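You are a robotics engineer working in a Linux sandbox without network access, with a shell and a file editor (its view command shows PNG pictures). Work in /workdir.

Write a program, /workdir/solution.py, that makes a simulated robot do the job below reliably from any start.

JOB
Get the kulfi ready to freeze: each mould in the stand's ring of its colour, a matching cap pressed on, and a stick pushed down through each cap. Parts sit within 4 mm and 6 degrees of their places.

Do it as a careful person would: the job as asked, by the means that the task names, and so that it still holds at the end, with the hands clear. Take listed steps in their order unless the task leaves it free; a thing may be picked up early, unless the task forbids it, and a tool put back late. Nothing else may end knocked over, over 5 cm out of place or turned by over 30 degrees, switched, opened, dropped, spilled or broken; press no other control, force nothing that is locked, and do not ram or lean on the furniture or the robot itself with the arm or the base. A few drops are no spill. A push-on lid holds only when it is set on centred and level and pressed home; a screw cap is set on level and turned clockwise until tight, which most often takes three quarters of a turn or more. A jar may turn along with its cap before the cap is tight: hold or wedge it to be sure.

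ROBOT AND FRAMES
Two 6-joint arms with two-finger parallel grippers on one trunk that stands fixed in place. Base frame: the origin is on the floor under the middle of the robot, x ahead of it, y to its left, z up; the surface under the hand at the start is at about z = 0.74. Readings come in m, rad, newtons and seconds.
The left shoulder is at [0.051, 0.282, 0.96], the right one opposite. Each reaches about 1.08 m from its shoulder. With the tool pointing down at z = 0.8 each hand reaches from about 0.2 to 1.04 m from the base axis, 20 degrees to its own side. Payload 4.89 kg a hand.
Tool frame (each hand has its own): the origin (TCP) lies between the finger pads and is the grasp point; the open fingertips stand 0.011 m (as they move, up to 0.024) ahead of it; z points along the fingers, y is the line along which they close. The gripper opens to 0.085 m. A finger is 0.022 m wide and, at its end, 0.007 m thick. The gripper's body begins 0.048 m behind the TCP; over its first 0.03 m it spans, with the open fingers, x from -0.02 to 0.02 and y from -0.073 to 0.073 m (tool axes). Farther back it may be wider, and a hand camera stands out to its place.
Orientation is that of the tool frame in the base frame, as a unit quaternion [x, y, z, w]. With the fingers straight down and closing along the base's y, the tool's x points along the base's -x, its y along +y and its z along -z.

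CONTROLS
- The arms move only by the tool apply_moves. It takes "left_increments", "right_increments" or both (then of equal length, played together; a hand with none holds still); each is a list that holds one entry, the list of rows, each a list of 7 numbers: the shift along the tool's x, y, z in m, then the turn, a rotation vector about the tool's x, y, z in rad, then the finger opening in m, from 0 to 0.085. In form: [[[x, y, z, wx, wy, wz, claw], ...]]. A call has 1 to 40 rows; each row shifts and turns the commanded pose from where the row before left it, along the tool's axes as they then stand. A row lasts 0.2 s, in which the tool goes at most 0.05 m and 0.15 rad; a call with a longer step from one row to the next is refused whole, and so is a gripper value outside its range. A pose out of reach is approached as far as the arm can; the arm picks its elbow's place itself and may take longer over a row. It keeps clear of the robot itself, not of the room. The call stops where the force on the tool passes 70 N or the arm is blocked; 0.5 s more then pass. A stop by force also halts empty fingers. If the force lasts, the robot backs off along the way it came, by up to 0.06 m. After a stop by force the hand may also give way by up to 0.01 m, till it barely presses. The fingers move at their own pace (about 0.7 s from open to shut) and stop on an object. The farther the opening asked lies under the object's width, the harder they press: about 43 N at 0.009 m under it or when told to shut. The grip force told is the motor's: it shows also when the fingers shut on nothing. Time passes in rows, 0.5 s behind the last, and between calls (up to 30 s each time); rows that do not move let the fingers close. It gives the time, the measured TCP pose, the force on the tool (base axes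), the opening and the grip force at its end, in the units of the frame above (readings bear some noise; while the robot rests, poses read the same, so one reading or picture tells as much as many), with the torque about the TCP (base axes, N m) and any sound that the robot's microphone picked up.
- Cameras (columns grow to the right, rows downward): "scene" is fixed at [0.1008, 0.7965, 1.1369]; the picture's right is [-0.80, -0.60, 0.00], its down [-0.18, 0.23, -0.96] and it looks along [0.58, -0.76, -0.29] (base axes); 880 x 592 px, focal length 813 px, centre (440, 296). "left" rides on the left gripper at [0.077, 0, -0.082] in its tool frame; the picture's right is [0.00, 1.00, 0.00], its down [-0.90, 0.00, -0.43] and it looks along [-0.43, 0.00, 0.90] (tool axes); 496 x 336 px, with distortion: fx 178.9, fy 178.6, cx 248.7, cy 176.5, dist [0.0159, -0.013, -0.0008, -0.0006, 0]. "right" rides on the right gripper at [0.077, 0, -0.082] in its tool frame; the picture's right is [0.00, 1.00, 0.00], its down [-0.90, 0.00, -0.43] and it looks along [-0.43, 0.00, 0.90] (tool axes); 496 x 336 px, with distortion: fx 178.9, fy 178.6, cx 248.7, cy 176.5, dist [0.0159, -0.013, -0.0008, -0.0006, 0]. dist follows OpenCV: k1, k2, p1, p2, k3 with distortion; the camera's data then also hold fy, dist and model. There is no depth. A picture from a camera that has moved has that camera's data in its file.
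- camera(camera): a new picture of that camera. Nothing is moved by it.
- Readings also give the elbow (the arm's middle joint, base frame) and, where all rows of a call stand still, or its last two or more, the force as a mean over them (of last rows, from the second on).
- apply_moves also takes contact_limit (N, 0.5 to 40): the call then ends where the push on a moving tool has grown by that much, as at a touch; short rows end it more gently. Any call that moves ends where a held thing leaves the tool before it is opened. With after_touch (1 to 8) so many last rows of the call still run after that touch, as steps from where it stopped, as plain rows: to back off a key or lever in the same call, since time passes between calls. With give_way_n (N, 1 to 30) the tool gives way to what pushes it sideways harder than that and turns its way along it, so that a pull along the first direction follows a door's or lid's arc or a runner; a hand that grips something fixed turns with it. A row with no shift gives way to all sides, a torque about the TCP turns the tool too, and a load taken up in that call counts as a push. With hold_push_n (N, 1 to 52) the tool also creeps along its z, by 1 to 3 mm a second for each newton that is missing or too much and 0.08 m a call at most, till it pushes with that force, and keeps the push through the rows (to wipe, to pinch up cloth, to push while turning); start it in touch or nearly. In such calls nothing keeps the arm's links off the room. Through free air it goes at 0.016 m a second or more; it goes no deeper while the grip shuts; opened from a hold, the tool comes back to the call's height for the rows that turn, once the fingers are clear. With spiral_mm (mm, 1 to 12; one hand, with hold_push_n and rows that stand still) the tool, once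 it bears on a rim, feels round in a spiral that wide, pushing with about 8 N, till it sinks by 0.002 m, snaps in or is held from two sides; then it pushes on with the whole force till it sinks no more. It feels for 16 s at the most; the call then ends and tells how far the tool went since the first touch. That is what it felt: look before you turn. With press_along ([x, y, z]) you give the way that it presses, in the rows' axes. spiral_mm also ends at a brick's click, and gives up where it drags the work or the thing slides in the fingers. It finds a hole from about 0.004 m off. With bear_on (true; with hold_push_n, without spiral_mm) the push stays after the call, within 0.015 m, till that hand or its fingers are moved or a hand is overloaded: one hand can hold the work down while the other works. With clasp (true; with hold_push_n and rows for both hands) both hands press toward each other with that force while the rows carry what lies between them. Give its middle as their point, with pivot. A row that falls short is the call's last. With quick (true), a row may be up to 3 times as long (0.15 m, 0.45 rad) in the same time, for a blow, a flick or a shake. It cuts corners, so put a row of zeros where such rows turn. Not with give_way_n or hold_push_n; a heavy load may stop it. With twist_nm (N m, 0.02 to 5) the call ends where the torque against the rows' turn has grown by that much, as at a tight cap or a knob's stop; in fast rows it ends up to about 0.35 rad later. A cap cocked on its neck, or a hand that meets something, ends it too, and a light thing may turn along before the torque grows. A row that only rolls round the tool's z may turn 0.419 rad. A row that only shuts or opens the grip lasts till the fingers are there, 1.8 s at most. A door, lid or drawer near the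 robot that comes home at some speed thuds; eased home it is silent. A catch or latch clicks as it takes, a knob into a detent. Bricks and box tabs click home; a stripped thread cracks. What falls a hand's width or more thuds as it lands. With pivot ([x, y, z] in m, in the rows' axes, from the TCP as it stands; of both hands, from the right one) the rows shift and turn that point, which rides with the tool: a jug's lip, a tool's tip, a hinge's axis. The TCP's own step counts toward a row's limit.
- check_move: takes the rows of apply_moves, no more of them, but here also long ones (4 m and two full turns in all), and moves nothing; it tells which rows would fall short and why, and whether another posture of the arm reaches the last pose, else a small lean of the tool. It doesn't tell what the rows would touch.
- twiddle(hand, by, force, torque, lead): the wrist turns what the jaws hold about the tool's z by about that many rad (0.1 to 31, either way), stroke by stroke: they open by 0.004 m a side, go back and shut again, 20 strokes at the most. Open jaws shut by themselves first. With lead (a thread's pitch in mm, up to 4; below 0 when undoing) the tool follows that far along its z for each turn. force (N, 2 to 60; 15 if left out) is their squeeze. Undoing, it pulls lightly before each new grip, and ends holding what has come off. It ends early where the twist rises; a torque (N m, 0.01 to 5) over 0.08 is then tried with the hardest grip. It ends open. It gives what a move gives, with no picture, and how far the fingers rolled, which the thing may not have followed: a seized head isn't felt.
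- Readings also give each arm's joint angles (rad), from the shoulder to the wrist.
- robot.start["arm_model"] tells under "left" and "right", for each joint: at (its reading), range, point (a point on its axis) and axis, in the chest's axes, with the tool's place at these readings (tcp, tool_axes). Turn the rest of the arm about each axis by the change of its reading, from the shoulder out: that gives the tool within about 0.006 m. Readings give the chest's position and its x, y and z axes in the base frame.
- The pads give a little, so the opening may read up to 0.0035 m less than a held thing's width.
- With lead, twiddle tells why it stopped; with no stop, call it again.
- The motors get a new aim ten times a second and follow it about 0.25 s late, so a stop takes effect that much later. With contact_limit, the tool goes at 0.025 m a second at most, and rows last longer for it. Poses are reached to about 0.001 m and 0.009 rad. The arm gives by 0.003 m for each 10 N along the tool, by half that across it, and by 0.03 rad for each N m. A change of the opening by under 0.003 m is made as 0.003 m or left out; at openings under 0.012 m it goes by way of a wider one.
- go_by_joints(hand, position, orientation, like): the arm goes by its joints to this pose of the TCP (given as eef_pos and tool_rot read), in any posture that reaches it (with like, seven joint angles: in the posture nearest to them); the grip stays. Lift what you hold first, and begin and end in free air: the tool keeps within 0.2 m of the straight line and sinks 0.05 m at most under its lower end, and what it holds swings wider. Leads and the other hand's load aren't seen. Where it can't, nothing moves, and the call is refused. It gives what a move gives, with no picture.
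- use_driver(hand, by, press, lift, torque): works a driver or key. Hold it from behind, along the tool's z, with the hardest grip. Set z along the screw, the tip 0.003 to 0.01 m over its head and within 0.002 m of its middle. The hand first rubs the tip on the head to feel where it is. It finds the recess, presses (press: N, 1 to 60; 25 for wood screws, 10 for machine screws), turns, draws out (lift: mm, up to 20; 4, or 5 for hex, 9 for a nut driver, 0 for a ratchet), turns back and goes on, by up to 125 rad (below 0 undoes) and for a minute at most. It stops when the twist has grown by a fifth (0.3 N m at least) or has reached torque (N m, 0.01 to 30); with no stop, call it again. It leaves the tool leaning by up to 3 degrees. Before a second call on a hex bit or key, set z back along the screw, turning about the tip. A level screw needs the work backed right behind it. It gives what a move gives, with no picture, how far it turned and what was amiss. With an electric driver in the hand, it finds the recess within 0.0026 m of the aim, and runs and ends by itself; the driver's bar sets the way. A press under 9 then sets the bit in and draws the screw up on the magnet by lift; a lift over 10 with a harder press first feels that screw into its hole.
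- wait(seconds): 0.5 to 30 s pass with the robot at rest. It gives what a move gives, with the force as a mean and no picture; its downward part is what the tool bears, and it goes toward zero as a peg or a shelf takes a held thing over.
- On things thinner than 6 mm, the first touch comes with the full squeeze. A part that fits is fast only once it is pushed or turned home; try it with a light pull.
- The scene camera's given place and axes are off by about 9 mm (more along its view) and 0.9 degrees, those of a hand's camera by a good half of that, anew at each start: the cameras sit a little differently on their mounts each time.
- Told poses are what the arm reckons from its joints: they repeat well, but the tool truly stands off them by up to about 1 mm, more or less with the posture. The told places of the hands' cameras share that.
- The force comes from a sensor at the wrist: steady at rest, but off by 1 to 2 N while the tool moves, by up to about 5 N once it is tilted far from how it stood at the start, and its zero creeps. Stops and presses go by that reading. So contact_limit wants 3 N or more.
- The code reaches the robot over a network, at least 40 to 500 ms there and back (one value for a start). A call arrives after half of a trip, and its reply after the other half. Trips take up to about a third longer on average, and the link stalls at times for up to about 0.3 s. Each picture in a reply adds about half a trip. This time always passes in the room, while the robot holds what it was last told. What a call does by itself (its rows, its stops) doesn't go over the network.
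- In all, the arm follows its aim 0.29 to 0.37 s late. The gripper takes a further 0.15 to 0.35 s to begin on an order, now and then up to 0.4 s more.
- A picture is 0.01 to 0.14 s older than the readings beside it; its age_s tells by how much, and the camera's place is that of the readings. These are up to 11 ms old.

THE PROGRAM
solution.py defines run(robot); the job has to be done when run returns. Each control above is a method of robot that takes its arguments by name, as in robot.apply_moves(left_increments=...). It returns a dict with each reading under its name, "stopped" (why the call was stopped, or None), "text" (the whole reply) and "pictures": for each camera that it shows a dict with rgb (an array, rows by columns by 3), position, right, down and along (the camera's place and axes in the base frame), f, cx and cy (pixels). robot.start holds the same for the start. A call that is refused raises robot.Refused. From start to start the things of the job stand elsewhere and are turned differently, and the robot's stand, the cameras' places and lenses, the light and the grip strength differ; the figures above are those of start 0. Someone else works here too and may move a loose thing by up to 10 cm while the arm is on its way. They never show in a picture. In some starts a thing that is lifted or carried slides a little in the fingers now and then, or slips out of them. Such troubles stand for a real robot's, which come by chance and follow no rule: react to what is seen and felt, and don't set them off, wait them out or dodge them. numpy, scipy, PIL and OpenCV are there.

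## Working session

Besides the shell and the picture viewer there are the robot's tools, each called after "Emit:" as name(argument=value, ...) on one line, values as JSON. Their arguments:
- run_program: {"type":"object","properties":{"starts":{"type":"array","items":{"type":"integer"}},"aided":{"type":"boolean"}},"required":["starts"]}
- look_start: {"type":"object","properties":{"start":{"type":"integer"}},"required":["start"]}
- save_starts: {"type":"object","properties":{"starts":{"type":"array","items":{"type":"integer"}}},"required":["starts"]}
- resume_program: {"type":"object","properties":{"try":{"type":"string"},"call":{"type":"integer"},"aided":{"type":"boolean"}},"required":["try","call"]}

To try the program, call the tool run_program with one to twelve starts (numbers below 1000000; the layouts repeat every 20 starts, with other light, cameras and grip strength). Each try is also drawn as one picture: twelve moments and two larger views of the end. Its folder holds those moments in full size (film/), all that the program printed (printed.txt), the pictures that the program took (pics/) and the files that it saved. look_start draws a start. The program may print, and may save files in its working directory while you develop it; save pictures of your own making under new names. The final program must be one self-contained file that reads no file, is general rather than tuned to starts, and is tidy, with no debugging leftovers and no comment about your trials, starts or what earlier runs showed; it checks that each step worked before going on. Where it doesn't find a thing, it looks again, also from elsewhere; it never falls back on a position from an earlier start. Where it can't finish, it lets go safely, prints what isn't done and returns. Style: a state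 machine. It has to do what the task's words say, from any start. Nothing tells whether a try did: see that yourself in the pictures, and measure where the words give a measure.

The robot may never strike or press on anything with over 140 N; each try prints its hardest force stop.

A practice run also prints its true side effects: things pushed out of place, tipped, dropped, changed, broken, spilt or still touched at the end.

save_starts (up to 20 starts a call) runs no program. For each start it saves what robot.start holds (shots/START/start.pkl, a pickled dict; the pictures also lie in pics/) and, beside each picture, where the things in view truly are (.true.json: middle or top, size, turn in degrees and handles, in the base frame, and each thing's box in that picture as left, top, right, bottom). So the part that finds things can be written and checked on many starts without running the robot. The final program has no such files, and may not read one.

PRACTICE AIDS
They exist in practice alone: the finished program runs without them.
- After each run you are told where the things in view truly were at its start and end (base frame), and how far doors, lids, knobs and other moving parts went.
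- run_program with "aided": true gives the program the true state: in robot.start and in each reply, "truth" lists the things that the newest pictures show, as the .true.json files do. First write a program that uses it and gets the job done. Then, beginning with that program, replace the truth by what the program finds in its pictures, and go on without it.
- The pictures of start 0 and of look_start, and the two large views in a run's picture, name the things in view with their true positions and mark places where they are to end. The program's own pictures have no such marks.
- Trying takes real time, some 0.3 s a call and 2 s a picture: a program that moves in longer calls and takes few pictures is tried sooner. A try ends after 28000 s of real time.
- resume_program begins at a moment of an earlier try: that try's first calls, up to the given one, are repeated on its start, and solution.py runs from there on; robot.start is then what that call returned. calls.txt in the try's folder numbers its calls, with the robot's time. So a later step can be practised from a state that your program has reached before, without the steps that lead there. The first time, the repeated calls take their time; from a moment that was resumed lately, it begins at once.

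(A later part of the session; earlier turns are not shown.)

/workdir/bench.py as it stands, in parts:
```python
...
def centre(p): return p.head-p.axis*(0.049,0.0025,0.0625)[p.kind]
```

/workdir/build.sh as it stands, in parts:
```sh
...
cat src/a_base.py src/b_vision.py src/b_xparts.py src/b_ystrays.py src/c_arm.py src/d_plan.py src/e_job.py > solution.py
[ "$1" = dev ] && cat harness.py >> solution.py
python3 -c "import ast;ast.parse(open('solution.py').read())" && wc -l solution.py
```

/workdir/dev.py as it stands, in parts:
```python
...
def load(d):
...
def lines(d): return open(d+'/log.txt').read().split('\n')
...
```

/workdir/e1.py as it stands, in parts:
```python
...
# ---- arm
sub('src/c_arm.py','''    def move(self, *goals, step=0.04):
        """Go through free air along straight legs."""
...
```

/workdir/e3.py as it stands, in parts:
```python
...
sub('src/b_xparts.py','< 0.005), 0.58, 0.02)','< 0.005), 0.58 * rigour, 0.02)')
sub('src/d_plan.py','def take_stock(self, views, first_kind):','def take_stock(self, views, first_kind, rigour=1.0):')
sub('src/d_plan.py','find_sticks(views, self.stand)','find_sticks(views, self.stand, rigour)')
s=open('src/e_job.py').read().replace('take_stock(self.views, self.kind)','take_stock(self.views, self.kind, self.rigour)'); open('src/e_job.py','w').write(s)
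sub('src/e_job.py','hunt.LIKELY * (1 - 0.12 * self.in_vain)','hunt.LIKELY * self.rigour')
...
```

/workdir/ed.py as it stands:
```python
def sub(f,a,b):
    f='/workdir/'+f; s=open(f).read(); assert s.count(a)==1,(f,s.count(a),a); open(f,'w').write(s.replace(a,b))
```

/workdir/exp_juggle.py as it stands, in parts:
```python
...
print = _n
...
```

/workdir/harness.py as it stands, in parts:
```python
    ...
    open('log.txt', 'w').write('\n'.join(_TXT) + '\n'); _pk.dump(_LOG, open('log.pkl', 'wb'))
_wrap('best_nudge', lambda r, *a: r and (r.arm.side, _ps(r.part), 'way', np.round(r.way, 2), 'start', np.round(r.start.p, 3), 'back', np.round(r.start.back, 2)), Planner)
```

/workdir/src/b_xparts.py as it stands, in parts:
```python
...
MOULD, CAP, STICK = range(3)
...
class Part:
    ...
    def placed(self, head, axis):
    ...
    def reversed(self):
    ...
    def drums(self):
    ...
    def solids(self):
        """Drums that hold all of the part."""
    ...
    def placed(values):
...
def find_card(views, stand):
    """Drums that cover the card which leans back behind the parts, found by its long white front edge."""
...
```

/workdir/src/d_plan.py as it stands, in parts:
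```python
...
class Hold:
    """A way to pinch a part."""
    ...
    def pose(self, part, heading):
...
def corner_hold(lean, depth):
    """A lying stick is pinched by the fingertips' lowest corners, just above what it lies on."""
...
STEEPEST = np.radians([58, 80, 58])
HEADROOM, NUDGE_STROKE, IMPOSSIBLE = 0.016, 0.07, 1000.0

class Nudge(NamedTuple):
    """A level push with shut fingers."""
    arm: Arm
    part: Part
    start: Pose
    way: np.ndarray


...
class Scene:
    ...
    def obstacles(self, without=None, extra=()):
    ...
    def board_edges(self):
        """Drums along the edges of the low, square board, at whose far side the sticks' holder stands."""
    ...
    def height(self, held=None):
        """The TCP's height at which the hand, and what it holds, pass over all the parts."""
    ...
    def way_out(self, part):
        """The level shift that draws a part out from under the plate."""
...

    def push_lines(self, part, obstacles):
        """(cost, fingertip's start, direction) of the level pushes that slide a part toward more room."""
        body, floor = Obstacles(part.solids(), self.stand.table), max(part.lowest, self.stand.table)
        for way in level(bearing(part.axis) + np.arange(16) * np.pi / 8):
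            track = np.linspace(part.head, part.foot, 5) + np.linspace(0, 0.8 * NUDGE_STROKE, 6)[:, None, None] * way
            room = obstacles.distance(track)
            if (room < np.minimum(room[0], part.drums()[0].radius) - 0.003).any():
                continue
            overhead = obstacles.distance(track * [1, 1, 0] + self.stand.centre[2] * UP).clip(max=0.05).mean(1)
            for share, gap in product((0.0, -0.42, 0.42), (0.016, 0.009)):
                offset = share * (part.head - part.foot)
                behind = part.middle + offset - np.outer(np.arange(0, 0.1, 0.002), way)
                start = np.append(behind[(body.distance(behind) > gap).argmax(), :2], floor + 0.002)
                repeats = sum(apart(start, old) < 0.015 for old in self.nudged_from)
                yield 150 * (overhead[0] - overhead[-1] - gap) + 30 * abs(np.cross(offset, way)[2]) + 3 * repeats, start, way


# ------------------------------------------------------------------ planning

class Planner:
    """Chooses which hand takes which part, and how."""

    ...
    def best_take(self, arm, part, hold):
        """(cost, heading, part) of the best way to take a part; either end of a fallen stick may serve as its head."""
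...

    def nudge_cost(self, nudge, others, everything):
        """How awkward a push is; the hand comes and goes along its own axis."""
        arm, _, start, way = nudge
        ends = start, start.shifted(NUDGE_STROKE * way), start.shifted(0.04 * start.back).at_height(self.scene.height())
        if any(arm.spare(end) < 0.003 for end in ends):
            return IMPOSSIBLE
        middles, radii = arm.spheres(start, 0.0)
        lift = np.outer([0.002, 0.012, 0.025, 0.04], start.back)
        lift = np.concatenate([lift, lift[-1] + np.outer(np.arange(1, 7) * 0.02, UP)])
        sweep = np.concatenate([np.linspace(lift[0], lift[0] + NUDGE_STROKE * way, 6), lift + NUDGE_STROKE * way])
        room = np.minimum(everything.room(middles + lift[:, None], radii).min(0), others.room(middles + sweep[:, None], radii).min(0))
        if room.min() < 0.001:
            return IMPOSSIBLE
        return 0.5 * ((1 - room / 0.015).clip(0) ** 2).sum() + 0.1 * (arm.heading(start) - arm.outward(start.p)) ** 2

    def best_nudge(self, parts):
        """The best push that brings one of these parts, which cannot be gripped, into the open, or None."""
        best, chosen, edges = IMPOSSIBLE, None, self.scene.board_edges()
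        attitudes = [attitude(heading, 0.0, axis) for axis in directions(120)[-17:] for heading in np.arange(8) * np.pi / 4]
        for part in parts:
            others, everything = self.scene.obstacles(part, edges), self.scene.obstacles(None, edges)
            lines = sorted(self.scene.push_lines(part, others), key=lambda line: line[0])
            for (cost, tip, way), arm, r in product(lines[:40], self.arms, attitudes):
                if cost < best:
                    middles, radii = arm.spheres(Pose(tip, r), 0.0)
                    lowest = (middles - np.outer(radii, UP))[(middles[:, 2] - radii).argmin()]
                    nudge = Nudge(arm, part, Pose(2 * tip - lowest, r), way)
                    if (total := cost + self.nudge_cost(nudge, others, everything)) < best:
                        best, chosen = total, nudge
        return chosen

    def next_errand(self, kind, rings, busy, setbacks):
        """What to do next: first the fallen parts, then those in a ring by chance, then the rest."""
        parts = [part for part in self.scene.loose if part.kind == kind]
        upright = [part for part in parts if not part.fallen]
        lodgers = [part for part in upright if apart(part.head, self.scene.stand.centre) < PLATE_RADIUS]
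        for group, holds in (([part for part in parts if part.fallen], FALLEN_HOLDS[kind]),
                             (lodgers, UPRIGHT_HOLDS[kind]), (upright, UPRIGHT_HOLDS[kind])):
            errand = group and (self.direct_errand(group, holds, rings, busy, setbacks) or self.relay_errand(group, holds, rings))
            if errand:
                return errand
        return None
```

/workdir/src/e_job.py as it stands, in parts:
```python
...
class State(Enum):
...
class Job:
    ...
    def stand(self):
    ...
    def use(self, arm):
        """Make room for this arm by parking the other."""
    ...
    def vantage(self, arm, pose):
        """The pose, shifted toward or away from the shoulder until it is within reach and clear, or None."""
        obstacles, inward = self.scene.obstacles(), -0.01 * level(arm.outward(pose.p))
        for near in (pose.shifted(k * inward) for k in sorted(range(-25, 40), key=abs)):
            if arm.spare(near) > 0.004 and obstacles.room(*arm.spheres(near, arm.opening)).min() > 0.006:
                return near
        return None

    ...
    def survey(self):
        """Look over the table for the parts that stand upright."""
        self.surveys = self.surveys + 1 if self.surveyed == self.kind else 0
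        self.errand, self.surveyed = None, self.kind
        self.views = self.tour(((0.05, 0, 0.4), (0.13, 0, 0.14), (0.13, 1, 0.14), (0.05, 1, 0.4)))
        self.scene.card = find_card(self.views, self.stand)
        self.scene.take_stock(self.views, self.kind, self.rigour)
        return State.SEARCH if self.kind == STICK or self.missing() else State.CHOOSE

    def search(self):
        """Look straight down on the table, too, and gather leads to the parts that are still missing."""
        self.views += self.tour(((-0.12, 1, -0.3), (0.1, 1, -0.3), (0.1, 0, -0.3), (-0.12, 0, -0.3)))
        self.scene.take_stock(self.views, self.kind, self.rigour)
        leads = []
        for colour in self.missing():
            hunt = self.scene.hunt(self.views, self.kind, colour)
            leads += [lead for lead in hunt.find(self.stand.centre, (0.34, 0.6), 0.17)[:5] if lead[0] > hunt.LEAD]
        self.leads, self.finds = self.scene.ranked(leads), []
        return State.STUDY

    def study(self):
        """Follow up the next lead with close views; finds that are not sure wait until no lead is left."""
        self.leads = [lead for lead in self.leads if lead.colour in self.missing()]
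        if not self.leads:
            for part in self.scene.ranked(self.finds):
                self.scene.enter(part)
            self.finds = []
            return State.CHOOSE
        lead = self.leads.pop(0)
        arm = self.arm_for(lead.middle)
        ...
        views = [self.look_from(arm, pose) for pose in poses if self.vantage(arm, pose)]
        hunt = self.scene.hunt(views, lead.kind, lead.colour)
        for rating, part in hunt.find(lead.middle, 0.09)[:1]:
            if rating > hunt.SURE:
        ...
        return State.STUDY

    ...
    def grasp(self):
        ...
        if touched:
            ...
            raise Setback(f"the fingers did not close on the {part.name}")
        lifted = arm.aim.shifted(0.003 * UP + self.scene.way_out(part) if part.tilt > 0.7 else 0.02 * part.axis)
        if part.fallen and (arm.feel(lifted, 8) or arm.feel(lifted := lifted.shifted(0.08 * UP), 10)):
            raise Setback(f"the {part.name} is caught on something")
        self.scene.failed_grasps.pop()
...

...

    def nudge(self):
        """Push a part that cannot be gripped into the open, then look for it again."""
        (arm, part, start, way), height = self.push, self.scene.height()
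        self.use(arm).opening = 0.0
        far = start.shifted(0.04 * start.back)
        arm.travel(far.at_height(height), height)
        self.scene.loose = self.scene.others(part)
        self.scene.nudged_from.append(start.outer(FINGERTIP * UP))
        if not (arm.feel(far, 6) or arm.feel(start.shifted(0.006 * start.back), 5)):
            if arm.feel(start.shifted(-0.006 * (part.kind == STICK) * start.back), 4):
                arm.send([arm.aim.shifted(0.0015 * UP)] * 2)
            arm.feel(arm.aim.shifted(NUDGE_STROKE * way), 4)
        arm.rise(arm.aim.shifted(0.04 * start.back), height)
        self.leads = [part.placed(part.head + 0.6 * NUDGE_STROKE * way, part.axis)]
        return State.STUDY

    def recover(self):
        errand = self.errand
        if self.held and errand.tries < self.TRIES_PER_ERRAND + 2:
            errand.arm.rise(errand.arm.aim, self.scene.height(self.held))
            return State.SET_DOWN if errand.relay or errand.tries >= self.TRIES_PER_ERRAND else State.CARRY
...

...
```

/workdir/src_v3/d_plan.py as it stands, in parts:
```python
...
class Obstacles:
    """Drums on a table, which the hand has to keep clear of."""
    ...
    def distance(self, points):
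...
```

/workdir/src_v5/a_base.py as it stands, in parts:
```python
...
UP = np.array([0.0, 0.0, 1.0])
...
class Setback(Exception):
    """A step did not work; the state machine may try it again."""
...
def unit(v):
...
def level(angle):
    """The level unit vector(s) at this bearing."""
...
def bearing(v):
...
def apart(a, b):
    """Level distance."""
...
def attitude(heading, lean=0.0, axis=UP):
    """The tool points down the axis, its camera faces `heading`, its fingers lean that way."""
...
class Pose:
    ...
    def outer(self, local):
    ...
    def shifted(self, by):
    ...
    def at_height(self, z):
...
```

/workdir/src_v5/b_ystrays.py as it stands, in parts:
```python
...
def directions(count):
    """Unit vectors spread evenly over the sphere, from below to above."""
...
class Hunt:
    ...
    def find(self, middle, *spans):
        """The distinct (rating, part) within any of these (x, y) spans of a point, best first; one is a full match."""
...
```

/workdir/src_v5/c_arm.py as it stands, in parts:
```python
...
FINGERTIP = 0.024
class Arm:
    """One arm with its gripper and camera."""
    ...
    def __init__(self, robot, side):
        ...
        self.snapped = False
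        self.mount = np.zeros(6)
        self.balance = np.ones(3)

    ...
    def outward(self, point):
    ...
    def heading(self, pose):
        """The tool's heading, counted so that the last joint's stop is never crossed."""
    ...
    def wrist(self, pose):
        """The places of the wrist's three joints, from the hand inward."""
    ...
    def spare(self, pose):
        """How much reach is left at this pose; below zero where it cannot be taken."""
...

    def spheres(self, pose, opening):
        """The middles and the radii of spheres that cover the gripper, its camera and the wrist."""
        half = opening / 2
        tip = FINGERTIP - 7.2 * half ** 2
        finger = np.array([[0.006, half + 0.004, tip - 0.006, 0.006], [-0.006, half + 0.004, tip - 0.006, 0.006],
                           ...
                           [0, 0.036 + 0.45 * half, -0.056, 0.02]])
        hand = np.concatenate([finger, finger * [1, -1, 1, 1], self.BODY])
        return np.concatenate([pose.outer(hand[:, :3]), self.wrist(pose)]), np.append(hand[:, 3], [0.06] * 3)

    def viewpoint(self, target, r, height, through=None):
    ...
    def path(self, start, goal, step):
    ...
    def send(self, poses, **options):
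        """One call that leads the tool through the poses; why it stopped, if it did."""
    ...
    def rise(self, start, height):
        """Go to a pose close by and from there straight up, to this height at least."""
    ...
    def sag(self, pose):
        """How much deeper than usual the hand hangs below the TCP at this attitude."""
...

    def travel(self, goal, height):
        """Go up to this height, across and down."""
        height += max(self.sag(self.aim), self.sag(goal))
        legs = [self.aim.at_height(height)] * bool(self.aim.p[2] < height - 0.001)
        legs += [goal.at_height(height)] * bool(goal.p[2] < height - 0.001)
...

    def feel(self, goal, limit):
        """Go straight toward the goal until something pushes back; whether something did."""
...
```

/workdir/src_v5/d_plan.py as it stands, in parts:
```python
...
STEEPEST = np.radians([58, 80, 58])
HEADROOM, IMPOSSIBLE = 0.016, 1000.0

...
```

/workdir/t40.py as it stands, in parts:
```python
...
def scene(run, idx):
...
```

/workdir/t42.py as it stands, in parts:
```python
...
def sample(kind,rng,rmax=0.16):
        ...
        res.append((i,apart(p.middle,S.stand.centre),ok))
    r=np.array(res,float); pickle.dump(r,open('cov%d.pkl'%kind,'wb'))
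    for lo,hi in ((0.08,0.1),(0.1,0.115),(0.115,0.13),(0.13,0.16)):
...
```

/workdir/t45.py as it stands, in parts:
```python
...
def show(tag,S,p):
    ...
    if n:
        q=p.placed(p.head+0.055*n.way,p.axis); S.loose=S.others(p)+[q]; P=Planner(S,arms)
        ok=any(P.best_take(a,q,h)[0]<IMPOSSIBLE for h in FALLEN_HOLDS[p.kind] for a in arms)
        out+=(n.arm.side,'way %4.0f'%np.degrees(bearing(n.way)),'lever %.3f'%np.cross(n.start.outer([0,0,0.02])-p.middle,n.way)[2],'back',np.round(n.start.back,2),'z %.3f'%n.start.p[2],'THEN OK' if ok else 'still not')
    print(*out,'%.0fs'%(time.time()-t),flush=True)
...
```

```bash
cd /workdir; sed -n 425,446p runs/020_start98/log.txt | cut -c1-220; grep -n "find_discs" runs/020_start98/log.txt; sed -n 178,250p runs/020_start98/log.txt | grep -v look | cut -c1-200
```

```text
  look 151 left [0.6456 0.4161 0.9198]
    find 
        0.76 stick mid [0.549 0.486 0.744] axis [-0.02  1.   -0.  ] tilt 90 FALLEN  
        0.75 stick mid [0.548 0.407 0.743] axis [0.06 1.   0.01] tilt 89 FALLEN  
        0.23 stick mid [0.493 0.418 0.862] axis [-0.02  0.98  0.19] tilt 79 FALLEN  
        0.19 stick mid [0.536 0.499 0.845] axis [-0.01 -1.   -0.04] tilt 92 FALLEN  
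        0.17 stick mid [0.512 0.456 0.826] axis [-0.    1.    0.07] tilt 86 FALLEN 
    enter stick mid [0.549 0.486 0.744] axis [ 0.02 -1.    0.  ] tilt 90 FALLEN 
STUDY t 1170 call 415
CHOOSE t 1170 call 415
    DROP nudge  r 0.3046 takeable False
    best_nudge left stick mid [0.549 0.486 0.744] axis [ 0.02 -1.    0.  ] tilt 90 FALLEN  way [-1.   -0.02  0.  ] start [0.567 0.495 0.767] back [-0.37  0.57  0.73]
NUDGE t 1170 call 415
    feel True [0.5529 0.5179 0.8608] left [0.6 0.5 64.8] F [-2.1 -0.1  4.2]
STUDY t 1203 call 418
  look 152 left [0.5028 0.5256 0.9188]
  look 153 left [0.5295 0.511  0.9187]
  look 154 left [0.536  0.4694 0.9188]
  look 155 left [0.5141 0.4483 0.9192]
  look 156 left [0.5649 0.4941 0.9186]
  look 157 left [0.6652 0.5084 0.9189]
    find 
32:    find_discs mould g p g p o o
33:    find_discs cap p g o p g o
44:    find_discs mould g p g o p o
45:    find_discs cap g o p p o g
282:    find_discs mould g p g o o p
283:    find_discs cap p g o p o g
294:    find_discs mould g p g o o p
295:    find_discs cap g p o p o g
STUDY t 478.4 call 189
    enter stick mid [0.686 0.232 0.745] axis [-0.59  0.81  0.  ] tilt 90 FALLEN 
CHOOSE t 478.4 call 189
    DROP nudge forced r 0.09972 takeable False
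    best_nudge left stick mid [0.686 0.232 0.745] axis [-0.59  0.81  0.  ] tilt 90 FALLEN  way [ 0.99 -0.15  0.  ] start [0.697 0.196 0.77 ] back [0.23 0.37 0.9 ]
NUDGE t 478.4 call 189
    feel False [0.7068 0.2108 0.8048] left [0.5 0.2 -0.7] F [-1.1  0.6  0.6]
    feel False [0.6994 0.1986 0.7743] left [0.9 0.7 -0.6] F [-0.2  0.8  0.9]
    feel True [0.6973 0.1943 0.7651] left [1.5 0.9 1.0] F [-0.5  1.   0.7]
    feel False [0.7658 0.1849 0.7664] left [0.5 1.7 -0.6] F [-0.8  0.5  0.2]
STUDY t 526.6 call 196
    find 
        0.82 stick mid [0.675 0.245 0.743] axis [-0.58  0.81  0.  ] tilt 90 FALLEN err [6.7 -10.4 0.4] ttilt 90 
        0.23 stick mid [0.686 0.284 0.792] axis [0.21 0.66 0.72] tilt 44 FALLEN  
        0.23 stick mid [0.643 0.225 0.783] axis [0.16 0.76 0.62] tilt 51 FALLEN  
        0.17 stick mid [0.777 0.208 0.857] axis [-0.29 -0.58  0.76] tilt 40 FALLEN  
        0.10 stick mid [0.806 0.282 0.797] axis [-0.64 -0.25  0.73] tilt 43 FALLEN 
    enter stick mid [0.675 0.245 0.743] axis [-0.58  0.81  0.  ] tilt 90 FALLEN err [6.7 -10.4 0.4] ttilt 90
STUDY t 548.6 call 209
CHOOSE t 548.6 call 209
    DROP nudge  r 0.09738 takeable False
    best_nudge left stick mid [0.675 0.245 0.743] axis [-0.58  0.81  0.  ] tilt 90 FALLEN err [6.7 -10.4 0.4] ttilt 90 way [ 0.85 -0.53  0.  ] start [0.651 0.261 0.768] back [0.53 0.05 0.85]
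NUDGE t 548.6 call 209
    feel True [0.6713 0.2634 0.8357] left [-0.8 0.0 34.2] F [ 0.9  1.3 -0.2]
STUDY t 585.6 call 213
    find 
        0.82 stick mid [0.672 0.248 0.744] axis [ 0.58 -0.82 -0.01] tilt 91 FALLEN err [4.0 -6.7 0.6] ttilt 90 
        0.28 stick mid [0.648 0.229 0.786] axis [0.38 0.6  0.7 ] tilt 45 FALLEN  
        0.26 stick mid [0.716 0.205 0.859] axis [-0.39  0.77  0.51] tilt 59 FALLEN  
        0.18 stick mid [0.73  0.078 0.784] axis [-0.19  0.81  0.56] tilt 56 FALLEN  
        0.15 stick mid [0.696 0.177 0.796] axis [-0.09 -0.55  0.83] tilt 34 FALLEN 
    enter stick mid [0.672 0.248 0.744] axis [-0.58  0.82  0.01] tilt 89 FALLEN err [4.0 -6.7 0.6] ttilt 90
STUDY t 607.8 call 225
CHOOSE t 607.8 call 225
    DROP nudge  r 0.09765 takeable False
    best_nudge left stick mid [0.672 0.248 0.744] axis [-0.58  0.82  0.01] tilt 89 FALLEN err [4.0 -6.7 0.6] ttilt 90 way [-0.22  0.98  0.  ] start [0.711 0.173 0.767] back [ 0.41 -0.44  0.8 ]
NUDGE t 607.8 call 225
    feel False [0.7269 0.1543 0.7962] left [-0.4 -1.3 -2.5] F [ 2.4  1.2 -2.8]
    feel False [0.7131 0.1695 0.7695] left [-0.2 -1.0 -2.0] F [ 2.6  1.2 -2.5]
    feel True [0.7104 0.1721 0.7649] left [2.1 -3.6 2.9] F [ 2.   0.7 -2.3]
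    feel True [0.7001 0.2224 0.7677] left [5.1 -19.5 0.4] F [ 2.   1.  -2.9]
STUDY t 662.6 call 232
    find 
        0.68 stick mid [0.633 0.241 0.748] axis [-0.99  0.1  -0.02] tilt 91 FALLEN err [-0.9 0.2 0.3] ttilt 90 
        0.45 stick mid [0.661 0.259 0.782] axis [-0.62  0.47  0.62] tilt 51 FALLEN  
        0.37 stick mid [0.706 0.359 0.813] axis [ 0.23 -0.09  0.97] tilt 14 FALLEN  
        0.31 stick mid [0.576 0.277 0.794] axis [-0.14  0.54  0.83] tilt 34 FALLEN  
        0.29 stick mid [0.604 0.241 0.779] axis [0.56 0.57 0.6 ] tilt 53 FALLEN 
STUDY t 684.9 call 245
    enter stick mid [0.633 0.241 0.748] axis [ 0.99 -0.1   0.02] tilt 89 FALLEN err [-0.9 0.2 0.3] ttilt 90
CHOOSE t 684.9 call 245
    DROP nudge  r 0.06636 takeable False
    best_nudge left stick mid [0.633 0.241 0.748] axis [ 0.99 -0.1   0.02] tilt 89 FALLEN err [-0.9 0.2 0.3] ttilt 90 way [-0.63  0.78  0.  ] start [0.705 0.215 0.771] back [0.53 0.05 0.85]
NUDGE t 684.9 call 245
    feel False [0.7261 0.217  0.8047] left [-0.1 -0.3 -0.2] F [ 1.   0.7 -1.2]
```

```bash
cd /workdir; python3 - <<'E'
from ed import sub
sub('src/d_plan.py',"best, chosen, edges = IMPOSSIBLE, None, self.scene.board_edges()","best, chosen, edges = IMPOSSIBLE / 2, None, self.scene.board_edges()")
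sub('src/d_plan.py',"product(lines[:40], self.arms, attitudes)","product(lines, self.arms, attitudes)")
E
(timeout 570 python3 t45.py 0 1 > o1.txt & timeout 570 python3 t45.py 2 > o2.txt; wait; cat o1.txt o2.txt)
```

```text
019_start89 r 0.115 b -109 ax   -6 right way  174 lever 0.007 back [ 0.09 -0.46  0.88] z 0.767 THEN OK 6s
019_start93 r 0.095 b   82 ax -166 left way  149 lever 0.021 back [0.53 0.05 0.85] z 0.766 THEN OK 11s
(0, 1) r 0.113 b   18 ax  118 left way   28 lever 0.034 back [ 0.32 -0.16  0.93] z 0.767 THEN OK 25s
(0, 4) r 0.110 b  109 ax   39 12s
(0, 11) r 0.096 b  145 ax   62 right way -140 lever 0.012 back [-0.4   0.3   0.87] z 0.766 THEN OK 31s
(0, 24) r 0.107 b  -44 ax   37 left way   14 lever -0.007 back [-0.11 -0.66  0.75] z 0.766 THEN OK 4s
(0, 36) r 0.102 b -109 ax  156 right way  156 lever 0.007 back [-0.11 -0.66  0.75] z 0.766 THEN OK 3s
(0, 48) r 0.108 b   61 ax  -44 4s
(0, 68) r 0.125 b  128 ax -127 right way -105 lever 0.013 back [-0.39 -0.11  0.92] z 0.767 THEN OK 16s
(0, 69) r 0.103 b  -11 ax   80 left way   35 lever 0.023 back [ 0.32 -0.16  0.93] z 0.768 THEN OK 19s
(0, 81) r 0.106 b   71 ax  -33 4s
(0, 98) r 0.114 b  155 ax  -91 right way -136 lever -0.007 back [-0.4   0.3   0.87] z 0.768 THEN OK 8s
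(0, 116) r 0.101 b  -90 ax  -13 right way  -13 lever -0.007 back [-0.37 -0.41  0.83] z 0.767 THEN OK 5s
(0, 133) r 0.099 b  116 ax   35 8s
(0, 143) r 0.140 b  -66 ax   26 25s
(1, 41) r 0.107 b   44 ax    4 13s
(1, 85) r 0.112 b   49 ax  -93 22s
(1, 95) r 0.109 b  116 ax  -76 18s
(1, 99) r 0.103 b   20 ax   25 13s
(1, 110) r 0.119 b   50 ax -157 18s
(1, 111) r 0.129 b   87 ax  -70 17s
(1, 131) r 0.126 b   49 ax  141 left way  164 lever -0.007 back [0.53 0.05 0.85] z 0.766 still not 23s
(1, 145) r 0.102 b   97 ax  137 13s
(2, 3) r 0.093 b   84 ax   -8 72s
(2, 4) r 0.110 b  109 ax   39 right way  174 lever -0.001 back [-0.62  0.05  0.78] z 0.767 THEN OK 12s
(2, 18) r 0.150 b  -37 ax  -40 right way  -85 lever 0.001 back [ 0.09 -0.46  0.88] z 0.768 THEN OK 5s
(2, 24) r 0.107 b  -44 ax   37 right way  -98 lever 0.006 back [ 0.41 -0.44  0.8 ] z 0.767 THEN OK 19s
(2, 25) r 0.092 b   15 ax  -53 left way   37 lever 0.047 back [ 0.32 -0.16  0.93] z 0.768 THEN OK 19s
(2, 38) r 0.147 b   -1 ax  156 left way   88 lever -0.001 back [-0.01  0.58  0.82] z 0.767 THEN OK 2s
(2, 42) r 0.098 b   20 ax  116 55s
(2, 46) r 0.130 b   99 ax  156 right way  134 lever -0.021 back [-0.62  0.05  0.78] z 0.765 still not 25s
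(2, 48) r 0.122 b   98 ax   32 right way -170 lever -0.020 back [-0.4   0.3   0.87] z 0.766 THEN OK 8s
(2, 53) r 0.095 b  101 ax   36 47s
(2, 58) r 0.091 b   10 ax  -70 left way   42 lever 0.042 back [ 0.32 -0.16  0.93] z 0.768 THEN OK 18s
(2, 68) r 0.125 b  128 ax -127 right way -150 lever -0.002 back [-0.62  0.05  0.78] z 0.767 THEN OK 2s
(2, 69) r 0.081 b   64 ax  -23 left way   90 lever 0.041 back [0.53 0.05 0.85] z 0.767 still not 34s
(2, 70) r 0.099 b  -67 ax -162 left way  -27 lever 0.032 back [-0.11 -0.66  0.75] z 0.766 THEN OK 13s
(2, 81) r 0.106 b   71 ax  -33 68s
(2, 84) r 0.108 b   88 ax  -30 left way   -8 lever 0.006 back [-0.11  0.29  0.95] z 0.767 still not 20s
(2, 90) r 0.102 b  120 ax   59 right way  172 lever -0.000 back [-0.4   0.3   0.87] z 0.767 THEN OK 9s
(2, 95) r 0.093 b  100 ax   -8 right way  127 lever -0.037 back [-0.62  0.05  0.78] z 0.765 still not 76s
(2, 109) r 0.086 b  168 ax  -85 right way -152 lever 0.042 back [-0.62  0.05  0.78] z 0.766 THEN OK 15s
(2, 116) r 0.101 b  -90 ax  -13 right way -148 lever 0.003 back [-0.11 -0.66  0.75] z 0.766 THEN OK 5s
(2, 127) r 0.157 b  113 ax  -66 right way  159 lever -0.004 back [-0.62  0.05  0.78] z 0.765 THEN OK 6s
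(2, 133) r 0.099 b  116 ax   35 right way -167 lever -0.023 back [-0.4   0.3   0.87] z 0.767 THEN OK 28s
(2, 142) r 0.098 b  -89 ax  147 right way -146 lever 0.002 back [-0.11 -0.66  0.75] z 0.766 THEN OK 6s
```

```bash
cd /workdir; cat > t47.py <<'E'
from dev import *
for d in sorted(glob.glob('runs/0[12]*')):
    try: L=pickle.load(open(d+'/log.pkl','rb'))
    except Exception: continue
    last=None
    for i,e in enumerate(L):
        for t in e.get('truth') or []:
            if 'stand' in t['name']:
                c=np.array(t['centre']); a=t.get('turn',t.get('yaw',0))
                if last and np.linalg.norm(c-last[0])>0.004: print(d[5:],i,e['tag'],np.round(c-last[0],3)[:2],'%.3f'%np.linalg.norm(c-last[0]),'turn',a,last[1])
                last=(c,a)
E
timeout 500 python3 t47.py
```

```text
010_start0 164 carry [-0.004  0.005] 0.006 turn -87.0 -89.0
010_start0 166 carry [ 0.013 -0.007] 0.015 turn -86.0 -87.0
010_start0 168 carry [ 0.014 -0.007] 0.016 turn -86.0 -86.0
010_start0 170 examine [ 0.01  -0.006] 0.012 turn -85.0 -86.0
012_start41 144 check [-0.005 -0.003] 0.006 turn -93.0 -90.0
013_start48 70 check [0.003 0.003] 0.004 turn -91.0 -88.0
013_start49 64 check [-0.002  0.004] 0.004 turn -100.0 -96.0
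013_start49 73 check [-0.001 -0.004] 0.004 turn -102.0 -100.0
015_start62 77 check [-0.004 -0.003] 0.005 turn -90.0 -86.0
015_start62 82 check [-0.002  0.004] 0.004 turn -94.0 -90.0
015_start63 69 check [-0.002 -0.004] 0.004 turn -97.0 -92.0
015_start72 81 check [-0.004  0.001] 0.004 turn -97.0 -92.0
016_start60 169 carry [0.045 0.039] 0.060 turn -86.0 -89.0
016_start64 302 locate [ 0.004 -0.023] 0.023 turn -91.0 -89.0
016_start66 119 examine [ 0.    -0.011] 0.011 turn -107.0 -100.0
016_start69 118 study [ 0.044 -0.033] 0.055 turn -94.0 -95.0
016_start71 102 study [-0.012  0.039] 0.041 turn -79.0 -92.0
019_start93 232 check [ 0.003 -0.003] 0.004 turn -100.0 -97.0
020_start102 25 study [0.    0.004] 0.004 turn -86.0 -86.0
020_start103 31 study [0.06  0.053] 0.080 turn -92.0 -92.0
020_start103 49 study [-0.001  0.006] 0.006 turn -90.0 -92.0
020_start96 65 examine [-0.12  -0.039] 0.126 turn 168.0 -89.0
```

```bash
cd /workdir; python3 - <<'E'
from ed import sub
import re
s=open('src/d_plan.py').read()
a=s.index('    def push_lines'); b=s.index('\n\n# ------------------------------------------------------------------ planning')
s=s[:a]+'''    def push_lines(self, part, obstacles):
        """(cost, fingertip's start, shift) of the level pushes that slide a part toward more room."""
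        body, floor = Obstacles(part.solids(), self.stand.table), max(part.lowest, self.stand.table)
        for way, stroke in product(level(bearing(part.axis) + np.arange(16) * np.pi / 8), (0.07, 0.04)):
            track = np.linspace(part.head, part.foot, 5) + np.linspace(0, stroke - 0.005, 7)[:, None, None] * way
            room = obstacles.distance(track)
            overhead = obstacles.distance(track * [1, 1, 0] + self.stand.centre[2] * UP).clip(max=0.05).mean(1)
            if (room < np.minimum(room[0], part.drums()[0].radius + 0.004) - 0.002).any() or overhead[-1] < overhead[0]:
                continue
            for share, gap in product((0.0, -0.42, 0.42), (0.016, 0.009)):
                offset = share * (part.head - part.foot)
                behind = part.middle + offset - np.outer(np.arange(0, 0.1, 0.002), way)
                start = np.append(behind[(body.distance(behind) > gap).argmax(), :2], floor + 0.002)
                cost = 150 * (overhead[0] - overhead[-1] - gap) + 30 * abs(np.cross(offset, way)[2])
                yield cost + 3 * sum(apart(start, old) < 0.015 for old in self.nudged_from), start, stroke * way

    def behind_card(self, points):
        """Whether any of the points lies in the card or beyond it."""
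        fronts = np.reshape(points, (-1, 1, 3)) - np.outer(np.arange(0, 0.4, 0.015), level(0.0))
        return bool(self.card) and Obstacles(self.card, self.stand.table).distance(fronts).min() == 0
'''+s[b:]
a=s.index('    def nudge_cost'); b=s.index('    def next_errand')
s=s[:a]+'''    def nudge_cost(self, nudge, others, everything):
        """How awkward a push is; the hand comes and goes along its own axis."""
        arm, _, start, shift = nudge
        visits = start, start.shifted(shift), start.shifted(0.04 * start.back).at_height(self.scene.height())
        if any(arm.spare(visit) < 0.003 for visit in visits):
            return IMPOSSIBLE
        middles, radii = arm.spheres(start, 0.0)
        lift = np.outer([0.002, 0.012, 0.025, 0.04], start.back)
        lift = np.concatenate([lift, lift[-1] + np.outer(np.arange(1, 7) * 0.02, UP)])[:, None]
        sweep = np.concatenate([np.linspace(lift[0], lift[0] + shift, 6), lift + shift])
        room = np.minimum(everything.room(middles + lift, radii).min(0), others.room(middles + sweep, radii).min(0))
        if room.min() < 0.001:
            return IMPOSSIBLE
        return 0.5 * ((1 - room / 0.015).clip(0) ** 2).sum() + 0.1 * (arm.heading(start) - arm.outward(start.p)) ** 2

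    def best_nudge(self, parts):
        """The best push that brings one of these parts, which cannot be gripped, into the open, or None."""
        best, chosen, edges = IMPOSSIBLE / 2, None, self.scene.board_edges()
        middles, radii = Arm.hand(0.0)
        attitudes = [attitude(heading, 0.0, axis) for axis in directions(150)[-30:] for heading in np.arange(12) * np.pi / 6]
        hands = np.array([r.apply(middles) for r in attitudes])
        tips = np.array([min(hand - np.outer(radii, UP), key=lambda point: point[2]) for hand in hands])
        for part in parts:
            others, everything = self.scene.obstacles(part, edges), self.scene.obstacles(None, edges)
            for cost, tip, shift in sorted(self.scene.push_lines(part, others), key=lambda line: line[0]):
                if cost > best:
                    break
                fitting = np.flatnonzero(everything.room(hands + (tip - tips)[:, None], radii).min(1) > 0)
                for arm, k in product(self.arms, fitting):
                    nudge = Nudge(arm, part, Pose(tip - tips[k], attitudes[k]), shift)
                    if (total := cost + self.nudge_cost(nudge, others, everything)) < best:
                        best, chosen = total, nudge
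        return chosen

'''+s[b:]
s=s.replace('HEADROOM, NUDGE_STROKE, IMPOSSIBLE = 0.016, 0.07, 1000.0','HEADROOM, IMPOSSIBLE = 0.016, 1000.0').replace('''    start: Pose
    way: np.ndarray''','''    start: Pose
    shift: np.ndarray''')
open('src/d_plan.py','w').write(s)
sub('src/c_arm.py','''    def spheres(self, pose, opening):
        """The middles and the radii of spheres that cover the gripper, its camera and the wrist."""
        half = opening / 2
''','''    @classmethod
    def hand(cls, opening):
        """The middles, in the tool frame, and the radii of spheres that cover the gripper and its camera."""
        half = opening / 2
''')
sub('src/c_arm.py','''        hand = np.concatenate([finger, finger * [1, -1, 1, 1], self.BODY])
        return np.concatenate([pose.outer(hand[:, :3]), self.wrist(pose)]), np.append(hand[:, 3], [0.06] * 3)
''','''        spheres = np.concatenate([finger, finger * [1, -1, 1, 1], cls.BODY])
        return spheres[:, :3], spheres[:, 3]

    def spheres(self, pose, opening):
        """The middles and the radii of spheres that cover the hand and the wrist at this pose."""
        middles, radii = self.hand(opening)
        return np.concatenate([pose.outer(middles), self.wrist(pose)]), np.append(radii, [0.06] * 3)
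''')
sub('src/c_arm.py','''        self.mount = np.zeros(6)
''','''        self.fence = None
        self.mount = np.zeros(6)
''')
sub('src/c_arm.py','''    def travel(self, goal, height):
        """Go up to this height, across and down."""
        height += max(self.sag(self.aim), self.sag(goal))
''','''    def grazes_fence(self, goal, height):
        """Whether the hand would touch the fence on its way across, at this height at least."""
        ends = [pose.at_height(max(pose.p[2], height)) for pose in (self.aim, goal)]
        return any(self.fence.room(*self.spheres(pose, self.opening)).min() < 0 for pose in self.path(*ends, 0.03))

    def travel(self, goal, height):
        """Go up to this height, or higher if the fence is in the way, then across and down."""
        height += max(self.sag(self.aim), self.sag(goal))
        while self.fence and self.grazes_fence(goal, height):
            height += 0.03
''')
sub('src/e_job.py','''        self.scene.card = find_card(self.views, self.stand)
''','''        self.scene.card = find_card(self.views, self.stand)
        for arm in self.arms:
            arm.fence = Obstacles(self.scene.card, 0.0) if self.scene.card else None
''')
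sub('src/e_job.py','''            if arm.spare(near) > 0.004 and obstacles.room(*arm.spheres(near, arm.opening)).min() > 0.006:
                return near
''','''            middles, radii = arm.spheres(near, arm.opening)
            if arm.spare(near) > 0.004 and obstacles.room(middles, radii).min() > 0.006 and not self.scene.behind_card(middles):
                return near
''')
sub('src/e_job.py','''            leads += [lead for lead in hunt.find(self.stand.centre, (0.34, 0.6), 0.17)[:5] if lead[0] > hunt.LEAD]
''','''            leads += [(rating, part) for rating, part in hunt.find(self.stand.centre, (0.34, 0.6), 0.17)[:5]
                      if rating > hunt.LEAD and not self.scene.behind_card(part.middle - 0.015 * level(0.0))]
''')
sub('src/e_job.py','''        hunt = self.scene.hunt(views, lead.kind, lead.colour)
''','''        if apart(lead.middle, self.stand.centre) < 0.2:
            self.scene.stand = next(filter(None, map(self.sight_stand, reversed(views))), self.stand)
        hunt = self.scene.hunt(views, lead.kind, lead.colour)
''')
s=open('src/e_job.py').read()
a=s.index('    def nudge(self)'); b=s.index('    def recover')
s=s[:a]+'''    def nudge(self):
        """Push a part that cannot be gripped into the open, then look for it again."""
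        (arm, part, start, shift), height = self.push, self.scene.height()
        self.use(arm).opening = 0.0
        far = start.shifted(0.04 * start.back)
        arm.travel(far.at_height(height), height)
        self.scene.loose = self.scene.others(part)
        self.scene.nudged_from.append(start.outer(FINGERTIP * UP))
        hindered = arm.feel(far, 5) or arm.feel(start.shifted(0.006 * start.back), 5)
        if not hindered:
            if arm.feel(start.shifted(-0.006 * (part.kind == STICK) * start.back), 4):
                arm.send([arm.aim.shifted(0.0015 * UP)] * 2)
            hindered = arm.feel(arm.aim.shifted(shift), 3.5)
        arm.rise(arm.aim.shifted(0.04 * start.back), height)
        if hindered:
            raise Setback(f"the hand met something while it pushed the {part.name}")
        self.leads = [part.placed(part.head + 0.6 * shift, part.axis)]
        return State.STUDY

'''+s[b:]
open('src/e_job.py','w').write(s)
sub('src/e_job.py','''        lifted = arm.aim.shifted(0.003 * UP + self.scene.way_out(part) if part.tilt > 0.7 else 0.02 * part.axis)
        if part.fallen and (arm.feel(lifted, 8) or arm.feel(lifted := lifted.shifted(0.08 * UP), 10)):
''','''        out = self.scene.way_out(part) * (part.kind == CAP or part.tilt > 0.7)
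        lifted = arm.aim.shifted(0.003 * UP + out if out.any() or part.tilt > 0.7 else 0.02 * part.axis)
        if (part.fallen or out.any()) and (arm.feel(lifted, 8) or arm.feel(lifted := lifted.shifted(0.08 * UP), 10)):
''')
sub('t45.py',"q=p.placed(p.head+0.055*n.way,p.axis)","q=p.placed(p.head+n.shift-0.012*unit(n.shift),p.axis)")
sub('t45.py',"np.degrees(bearing(n.way)),'lever %.3f'%np.cross(n.start.outer([0,0,0.02])-p.middle,n.way)[2]","np.degrees(bearing(n.shift)),'%.2f lever %.3f'%(np.linalg.norm(n.shift),np.cross(n.start.outer([0,0,0.02])-p.middle,unit(n.shift))[2])")
sub('harness.py',"np.round(r.way, 2)","np.round(r.shift, 3)")
E
(timeout 570 python3 t45.py 0 1 > o1.txt & timeout 570 python3 t45.py 2 > o2.txt; wait; cat o1.txt o2.txt | cut -c1-125)
```

```text
019_start89 r 0.115 b -109 ax   -6 0s
019_start93 r 0.095 b   82 ax -166 left way  126 0.04 lever 0.032 back [ 0.53 -0.18  0.83] z 0.767 still not 2s
(0, 1) r 0.113 b   18 ax  118 left way   28 0.07 lever 0.033 back [ 0.2  -0.59  0.79] z 0.767 THEN OK 4s
(0, 4) r 0.110 b  109 ax   39 1s
(0, 11) r 0.096 b  145 ax   62 right way -163 0.07 lever 0.029 back [-0.56  0.31  0.77] z 0.765 THEN OK 2s
(0, 24) r 0.107 b  -44 ax   37 left way   14 0.07 lever 0.009 back [-0.13 -0.51  0.85] z 0.768 THEN OK 1s
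(0, 36) r 0.102 b -109 ax  156 right way  179 0.04 lever 0.006 back [-0.13 -0.51  0.85] z 0.766 THEN OK 2s
(0, 48) r 0.108 b   61 ax  -44 1s
(0, 68) r 0.125 b  128 ax -127 right way  165 0.07 lever -0.002 back [-0.24  0.21  0.95] z 0.768 THEN OK 2s
(0, 69) r 0.103 b  -11 ax   80 left way   57 0.07 lever -0.006 back [ 0.28 -0.35  0.89] z 0.768 THEN OK 3s
(0, 81) r 0.106 b   71 ax  -33 1s
(0, 98) r 0.114 b  155 ax  -91 right way -136 0.07 lever -0.005 back [-0.56  0.31  0.77] z 0.767 THEN OK 4s
(0, 116) r 0.101 b  -90 ax  -13 1s
(0, 133) r 0.099 b  116 ax   35 2s
(0, 143) r 0.140 b  -66 ax   26 1s
(1, 41) r 0.107 b   44 ax    4 2s
(1, 85) r 0.112 b   49 ax  -93 2s
(1, 95) r 0.109 b  116 ax  -76 2s
(1, 99) r 0.103 b   20 ax   25 2s
(1, 110) r 0.119 b   50 ax -157 2s
(1, 111) r 0.129 b   87 ax  -70 0s
(1, 131) r 0.126 b   49 ax  141 1s
(1, 145) r 0.102 b   97 ax  137 2s
(2, 3) r 0.093 b   84 ax   -8 3s
(2, 4) r 0.110 b  109 ax   39 right way -164 0.07 lever -0.025 back [-0.56  0.31  0.77] z 0.766 THEN OK 1s
(2, 18) r 0.150 b  -37 ax  -40 right way  -85 0.07 lever -0.004 back [ 0.03 -0.28  0.96] z 0.767 THEN OK 1s
(2, 24) r 0.107 b  -44 ax   37 left way   14 0.07 lever -0.007 back [ 0.2  -0.59  0.79] z 0.767 THEN OK 3s
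(2, 25) r 0.092 b   15 ax  -53 left way   37 0.07 lever 0.047 back [ 0.2  -0.59  0.79] z 0.767 THEN OK 2s
(2, 38) r 0.147 b   -1 ax  156 left way   88 0.07 lever 0.001 back [0.16 0.77 0.62] z 0.765 THEN OK 0s
(2, 42) r 0.098 b   20 ax  116 1s
(2, 46) r 0.130 b   99 ax  156 3s
(2, 48) r 0.122 b   98 ax   32 right way -170 0.07 lever -0.027 back [-0.56  0.31  0.77] z 0.766 THEN OK 1s
(2, 53) r 0.095 b  101 ax   36 1s
(2, 58) r 0.091 b   10 ax  -70 left way   42 0.07 lever 0.044 back [0.36 0.01 0.93] z 0.768 THEN OK 5s
(2, 68) r 0.125 b  128 ax -127 right way -172 0.07 lever -0.005 back [-0.56  0.31  0.77] z 0.767 THEN OK 1s
(2, 69) r 0.081 b   64 ax  -23 left way  135 0.07 lever 0.013 back [0.42 0.28 0.87] z 0.767 still not 5s
(2, 70) r 0.099 b  -67 ax -162 right way  -27 0.07 lever 0.030 back [-0.37 -0.55  0.74] z 0.766 THEN OK 3s
(2, 81) r 0.106 b   71 ax  -33 1s
(2, 84) r 0.108 b   88 ax  -30 right way   -8 0.07 lever -0.024 back [-0.71 -0.04  0.7 ] z 0.765 still not 3s
(2, 90) r 0.102 b  120 ax   59 right way  172 0.07 lever 0.002 back [-0.56  0.31  0.77] z 0.766 THEN OK 0s
(2, 95) r 0.093 b  100 ax   -8 right way   14 0.04 lever -0.022 back [-0.71 -0.04  0.7 ] z 0.766 still not 5s
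(2, 109) r 0.086 b  168 ax  -85 right way -152 0.07 lever 0.045 back [-0.56  0.31  0.77] z 0.766 THEN OK 2s
(2, 116) r 0.101 b  -90 ax  -13 right way -171 0.07 lever 0.006 back [ 0.2  -0.59  0.79] z 0.767 THEN OK 1s
(2, 127) r 0.157 b  113 ax  -66 right way  136 0.07 lever 0.005 back [-0.71 -0.04  0.7 ] z 0.766 still not 1s
(2, 133) r 0.099 b  116 ax   35 right way  170 0.07 lever -0.005 back [-0.56  0.31  0.77] z 0.766 THEN OK 1s
(2, 142) r 0.098 b  -89 ax  147 left way -168 0.07 lever 0.006 back [-0.02 -0.73  0.68] z 0.766 THEN OK 0s
```

```bash
cd /workdir; python3 - <<'E'
from ed import sub
sub('src/d_plan.py',"(room < np.minimum(room[0], part.drums()[0].radius + 0.004) - 0.002).any()","(room < np.minimum(room[0] - 0.002, part.drums()[0].radius / 2 + 0.003)).any()")
E
(timeout 570 python3 t45.py 0 1 > o1.txt & timeout 570 python3 t45.py 2 > o2.txt; wait; cat o1.txt | cut -c1-125; grep -c "THEN OK" o2.txt)
```

```text
019_start89 r 0.115 b -109 ax   -6 right way  174 0.07 lever 0.007 back [-0.13 -0.51  0.85] z 0.767 THEN OK 1s
019_start93 r 0.095 b   82 ax -166 left way  149 0.07 lever 0.021 back [0.36 0.01 0.93] z 0.766 THEN OK 4s
(0, 1) r 0.113 b   18 ax  118 right way   73 0.04 lever -0.007 back [ 0.54 -0.44  0.72] z 0.765 THEN OK 5s
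(0, 4) r 0.110 b  109 ax   39 right way   39 0.04 lever 0.007 back [-0.56  0.31  0.77] z 0.766 still not 3s
(0, 11) r 0.096 b  145 ax   62 right way -163 0.07 lever 0.029 back [-0.56  0.31  0.77] z 0.765 THEN OK 2s
(0, 24) r 0.107 b  -44 ax   37 left way   14 0.07 lever 0.009 back [-0.13 -0.51  0.85] z 0.768 THEN OK 2s
(0, 36) r 0.102 b -109 ax  156 right way  179 0.07 lever 0.006 back [-0.13 -0.51  0.85] z 0.766 THEN OK 1s
(0, 48) r 0.108 b   61 ax  -44 1s
(0, 68) r 0.125 b  128 ax -127 right way  165 0.07 lever -0.002 back [-0.24  0.21  0.95] z 0.768 THEN OK 3s
(0, 69) r 0.103 b  -11 ax   80 left way   57 0.07 lever -0.006 back [ 0.28 -0.35  0.89] z 0.768 THEN OK 3s
(0, 81) r 0.106 b   71 ax  -33 1s
(0, 98) r 0.114 b  155 ax  -91 right way -136 0.07 lever -0.005 back [-0.56  0.31  0.77] z 0.767 THEN OK 4s
(0, 116) r 0.101 b  -90 ax  -13 left way -126 0.04 lever -0.032 back [0.63 0.15 0.76] z 0.767 THEN OK 2s
(0, 133) r 0.099 b  116 ax   35 2s
(0, 143) r 0.140 b  -66 ax   26 1s
(1, 41) r 0.107 b   44 ax    4 3s
(1, 85) r 0.112 b   49 ax  -93 2s
(1, 95) r 0.109 b  116 ax  -76 right way   36 0.04 lever 0.003 back [-0.71 -0.04  0.7 ] z 0.766 still not 4s
(1, 99) r 0.103 b   20 ax   25 4s
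(1, 110) r 0.119 b   50 ax -157 2s
(1, 111) r 0.129 b   87 ax  -70 0s
(1, 131) r 0.126 b   49 ax  141 2s
(1, 145) r 0.102 b   97 ax  137 4s
14
```

```bash
cd /workdir; cat > t48.py <<'E'
from t42 import *
import t40
def show(tag,S,p,H):
    P=Planner(S,arms); best=min(((P.best_take(a,p,h)[0],h.lean,h.depth,a.side) for h in H for a in arms))
    print(tag,np.round(best[0],1),best[1:] if best[0]<1000 else '',flush=True)
H=[[Hold(lean,0.085,(0,0.017),0.034,0.014,False) for lean in (1.57,-1.57,2.0,-2.0,2.2,-2.2,2.35,-2.35)],
   [Hold(lean,-0.0005,corner_hold(lean-np.pi/2*np.sign(lean),0).pad if 0 else (np.sign(lean)*(0.0022*np.cos(lean)-0.011), FINGERTIP-0.0022*abs(np.sin(lean))),0.026,0.004,False,0.007) for lean in (0.5,-0.5,0.75,-0.75,1.0,-1.0)]]
H[1]=[replace(h,depth=-0.003) for h in H[1]]
for kind in (0,1):
    if kind==0:
        for run,idx in (('019_start89',72),('019_start93',70)):
            S,L=t40.scene(run,idx); show(run,S,[p for p in S.loose if p.fallen][0],H[0])
    r=pickle.load(open('cov%d.pkl'%kind,'rb'))
    for i in r[r[:,2]==0,0].astype(int):
        S,p,k=sample(kind,np.random.default_rng(i)); show((kind,int(i),int(np.degrees(p.tilt))),S,p,H[kind])
E
python3 t48.py
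```

```text
019_start89 1000.0 
019_start93 1000.0 
(0, 1, 78) 2.6 (-2.0, 0.085, 'left')
(0, 4, 78) 1000.0 
(0, 11, 78) 1000.0 
(0, 24, 78) 1000.0 
(0, 36, 78) 1000.0 
(0, 48, 78) 1000.0 
(0, 68, 78) 1000.0 
(0, 69, 78) 1000.0 
(0, 81, 78) 1000.0 
(0, 98, 78) 2.2 (-1.57, 0.085, 'right')
(0, 116, 78) 1000.0 
(0, 133, 78) 1000.0 
(0, 143, 78) 2.6 (2.0, 0.085, 'right')
(1, 41, 180) 1000.0 
(1, 85, 180) 1000.0 
(1, 95, 180) 1000.0 
(1, 99, 180) 1000.0 
(1, 110, 180) 1000.0 
(1, 111, 180) 1000.0 
(1, 131, 180) 1000.0 
(1, 145, 180) 1000.0 
```

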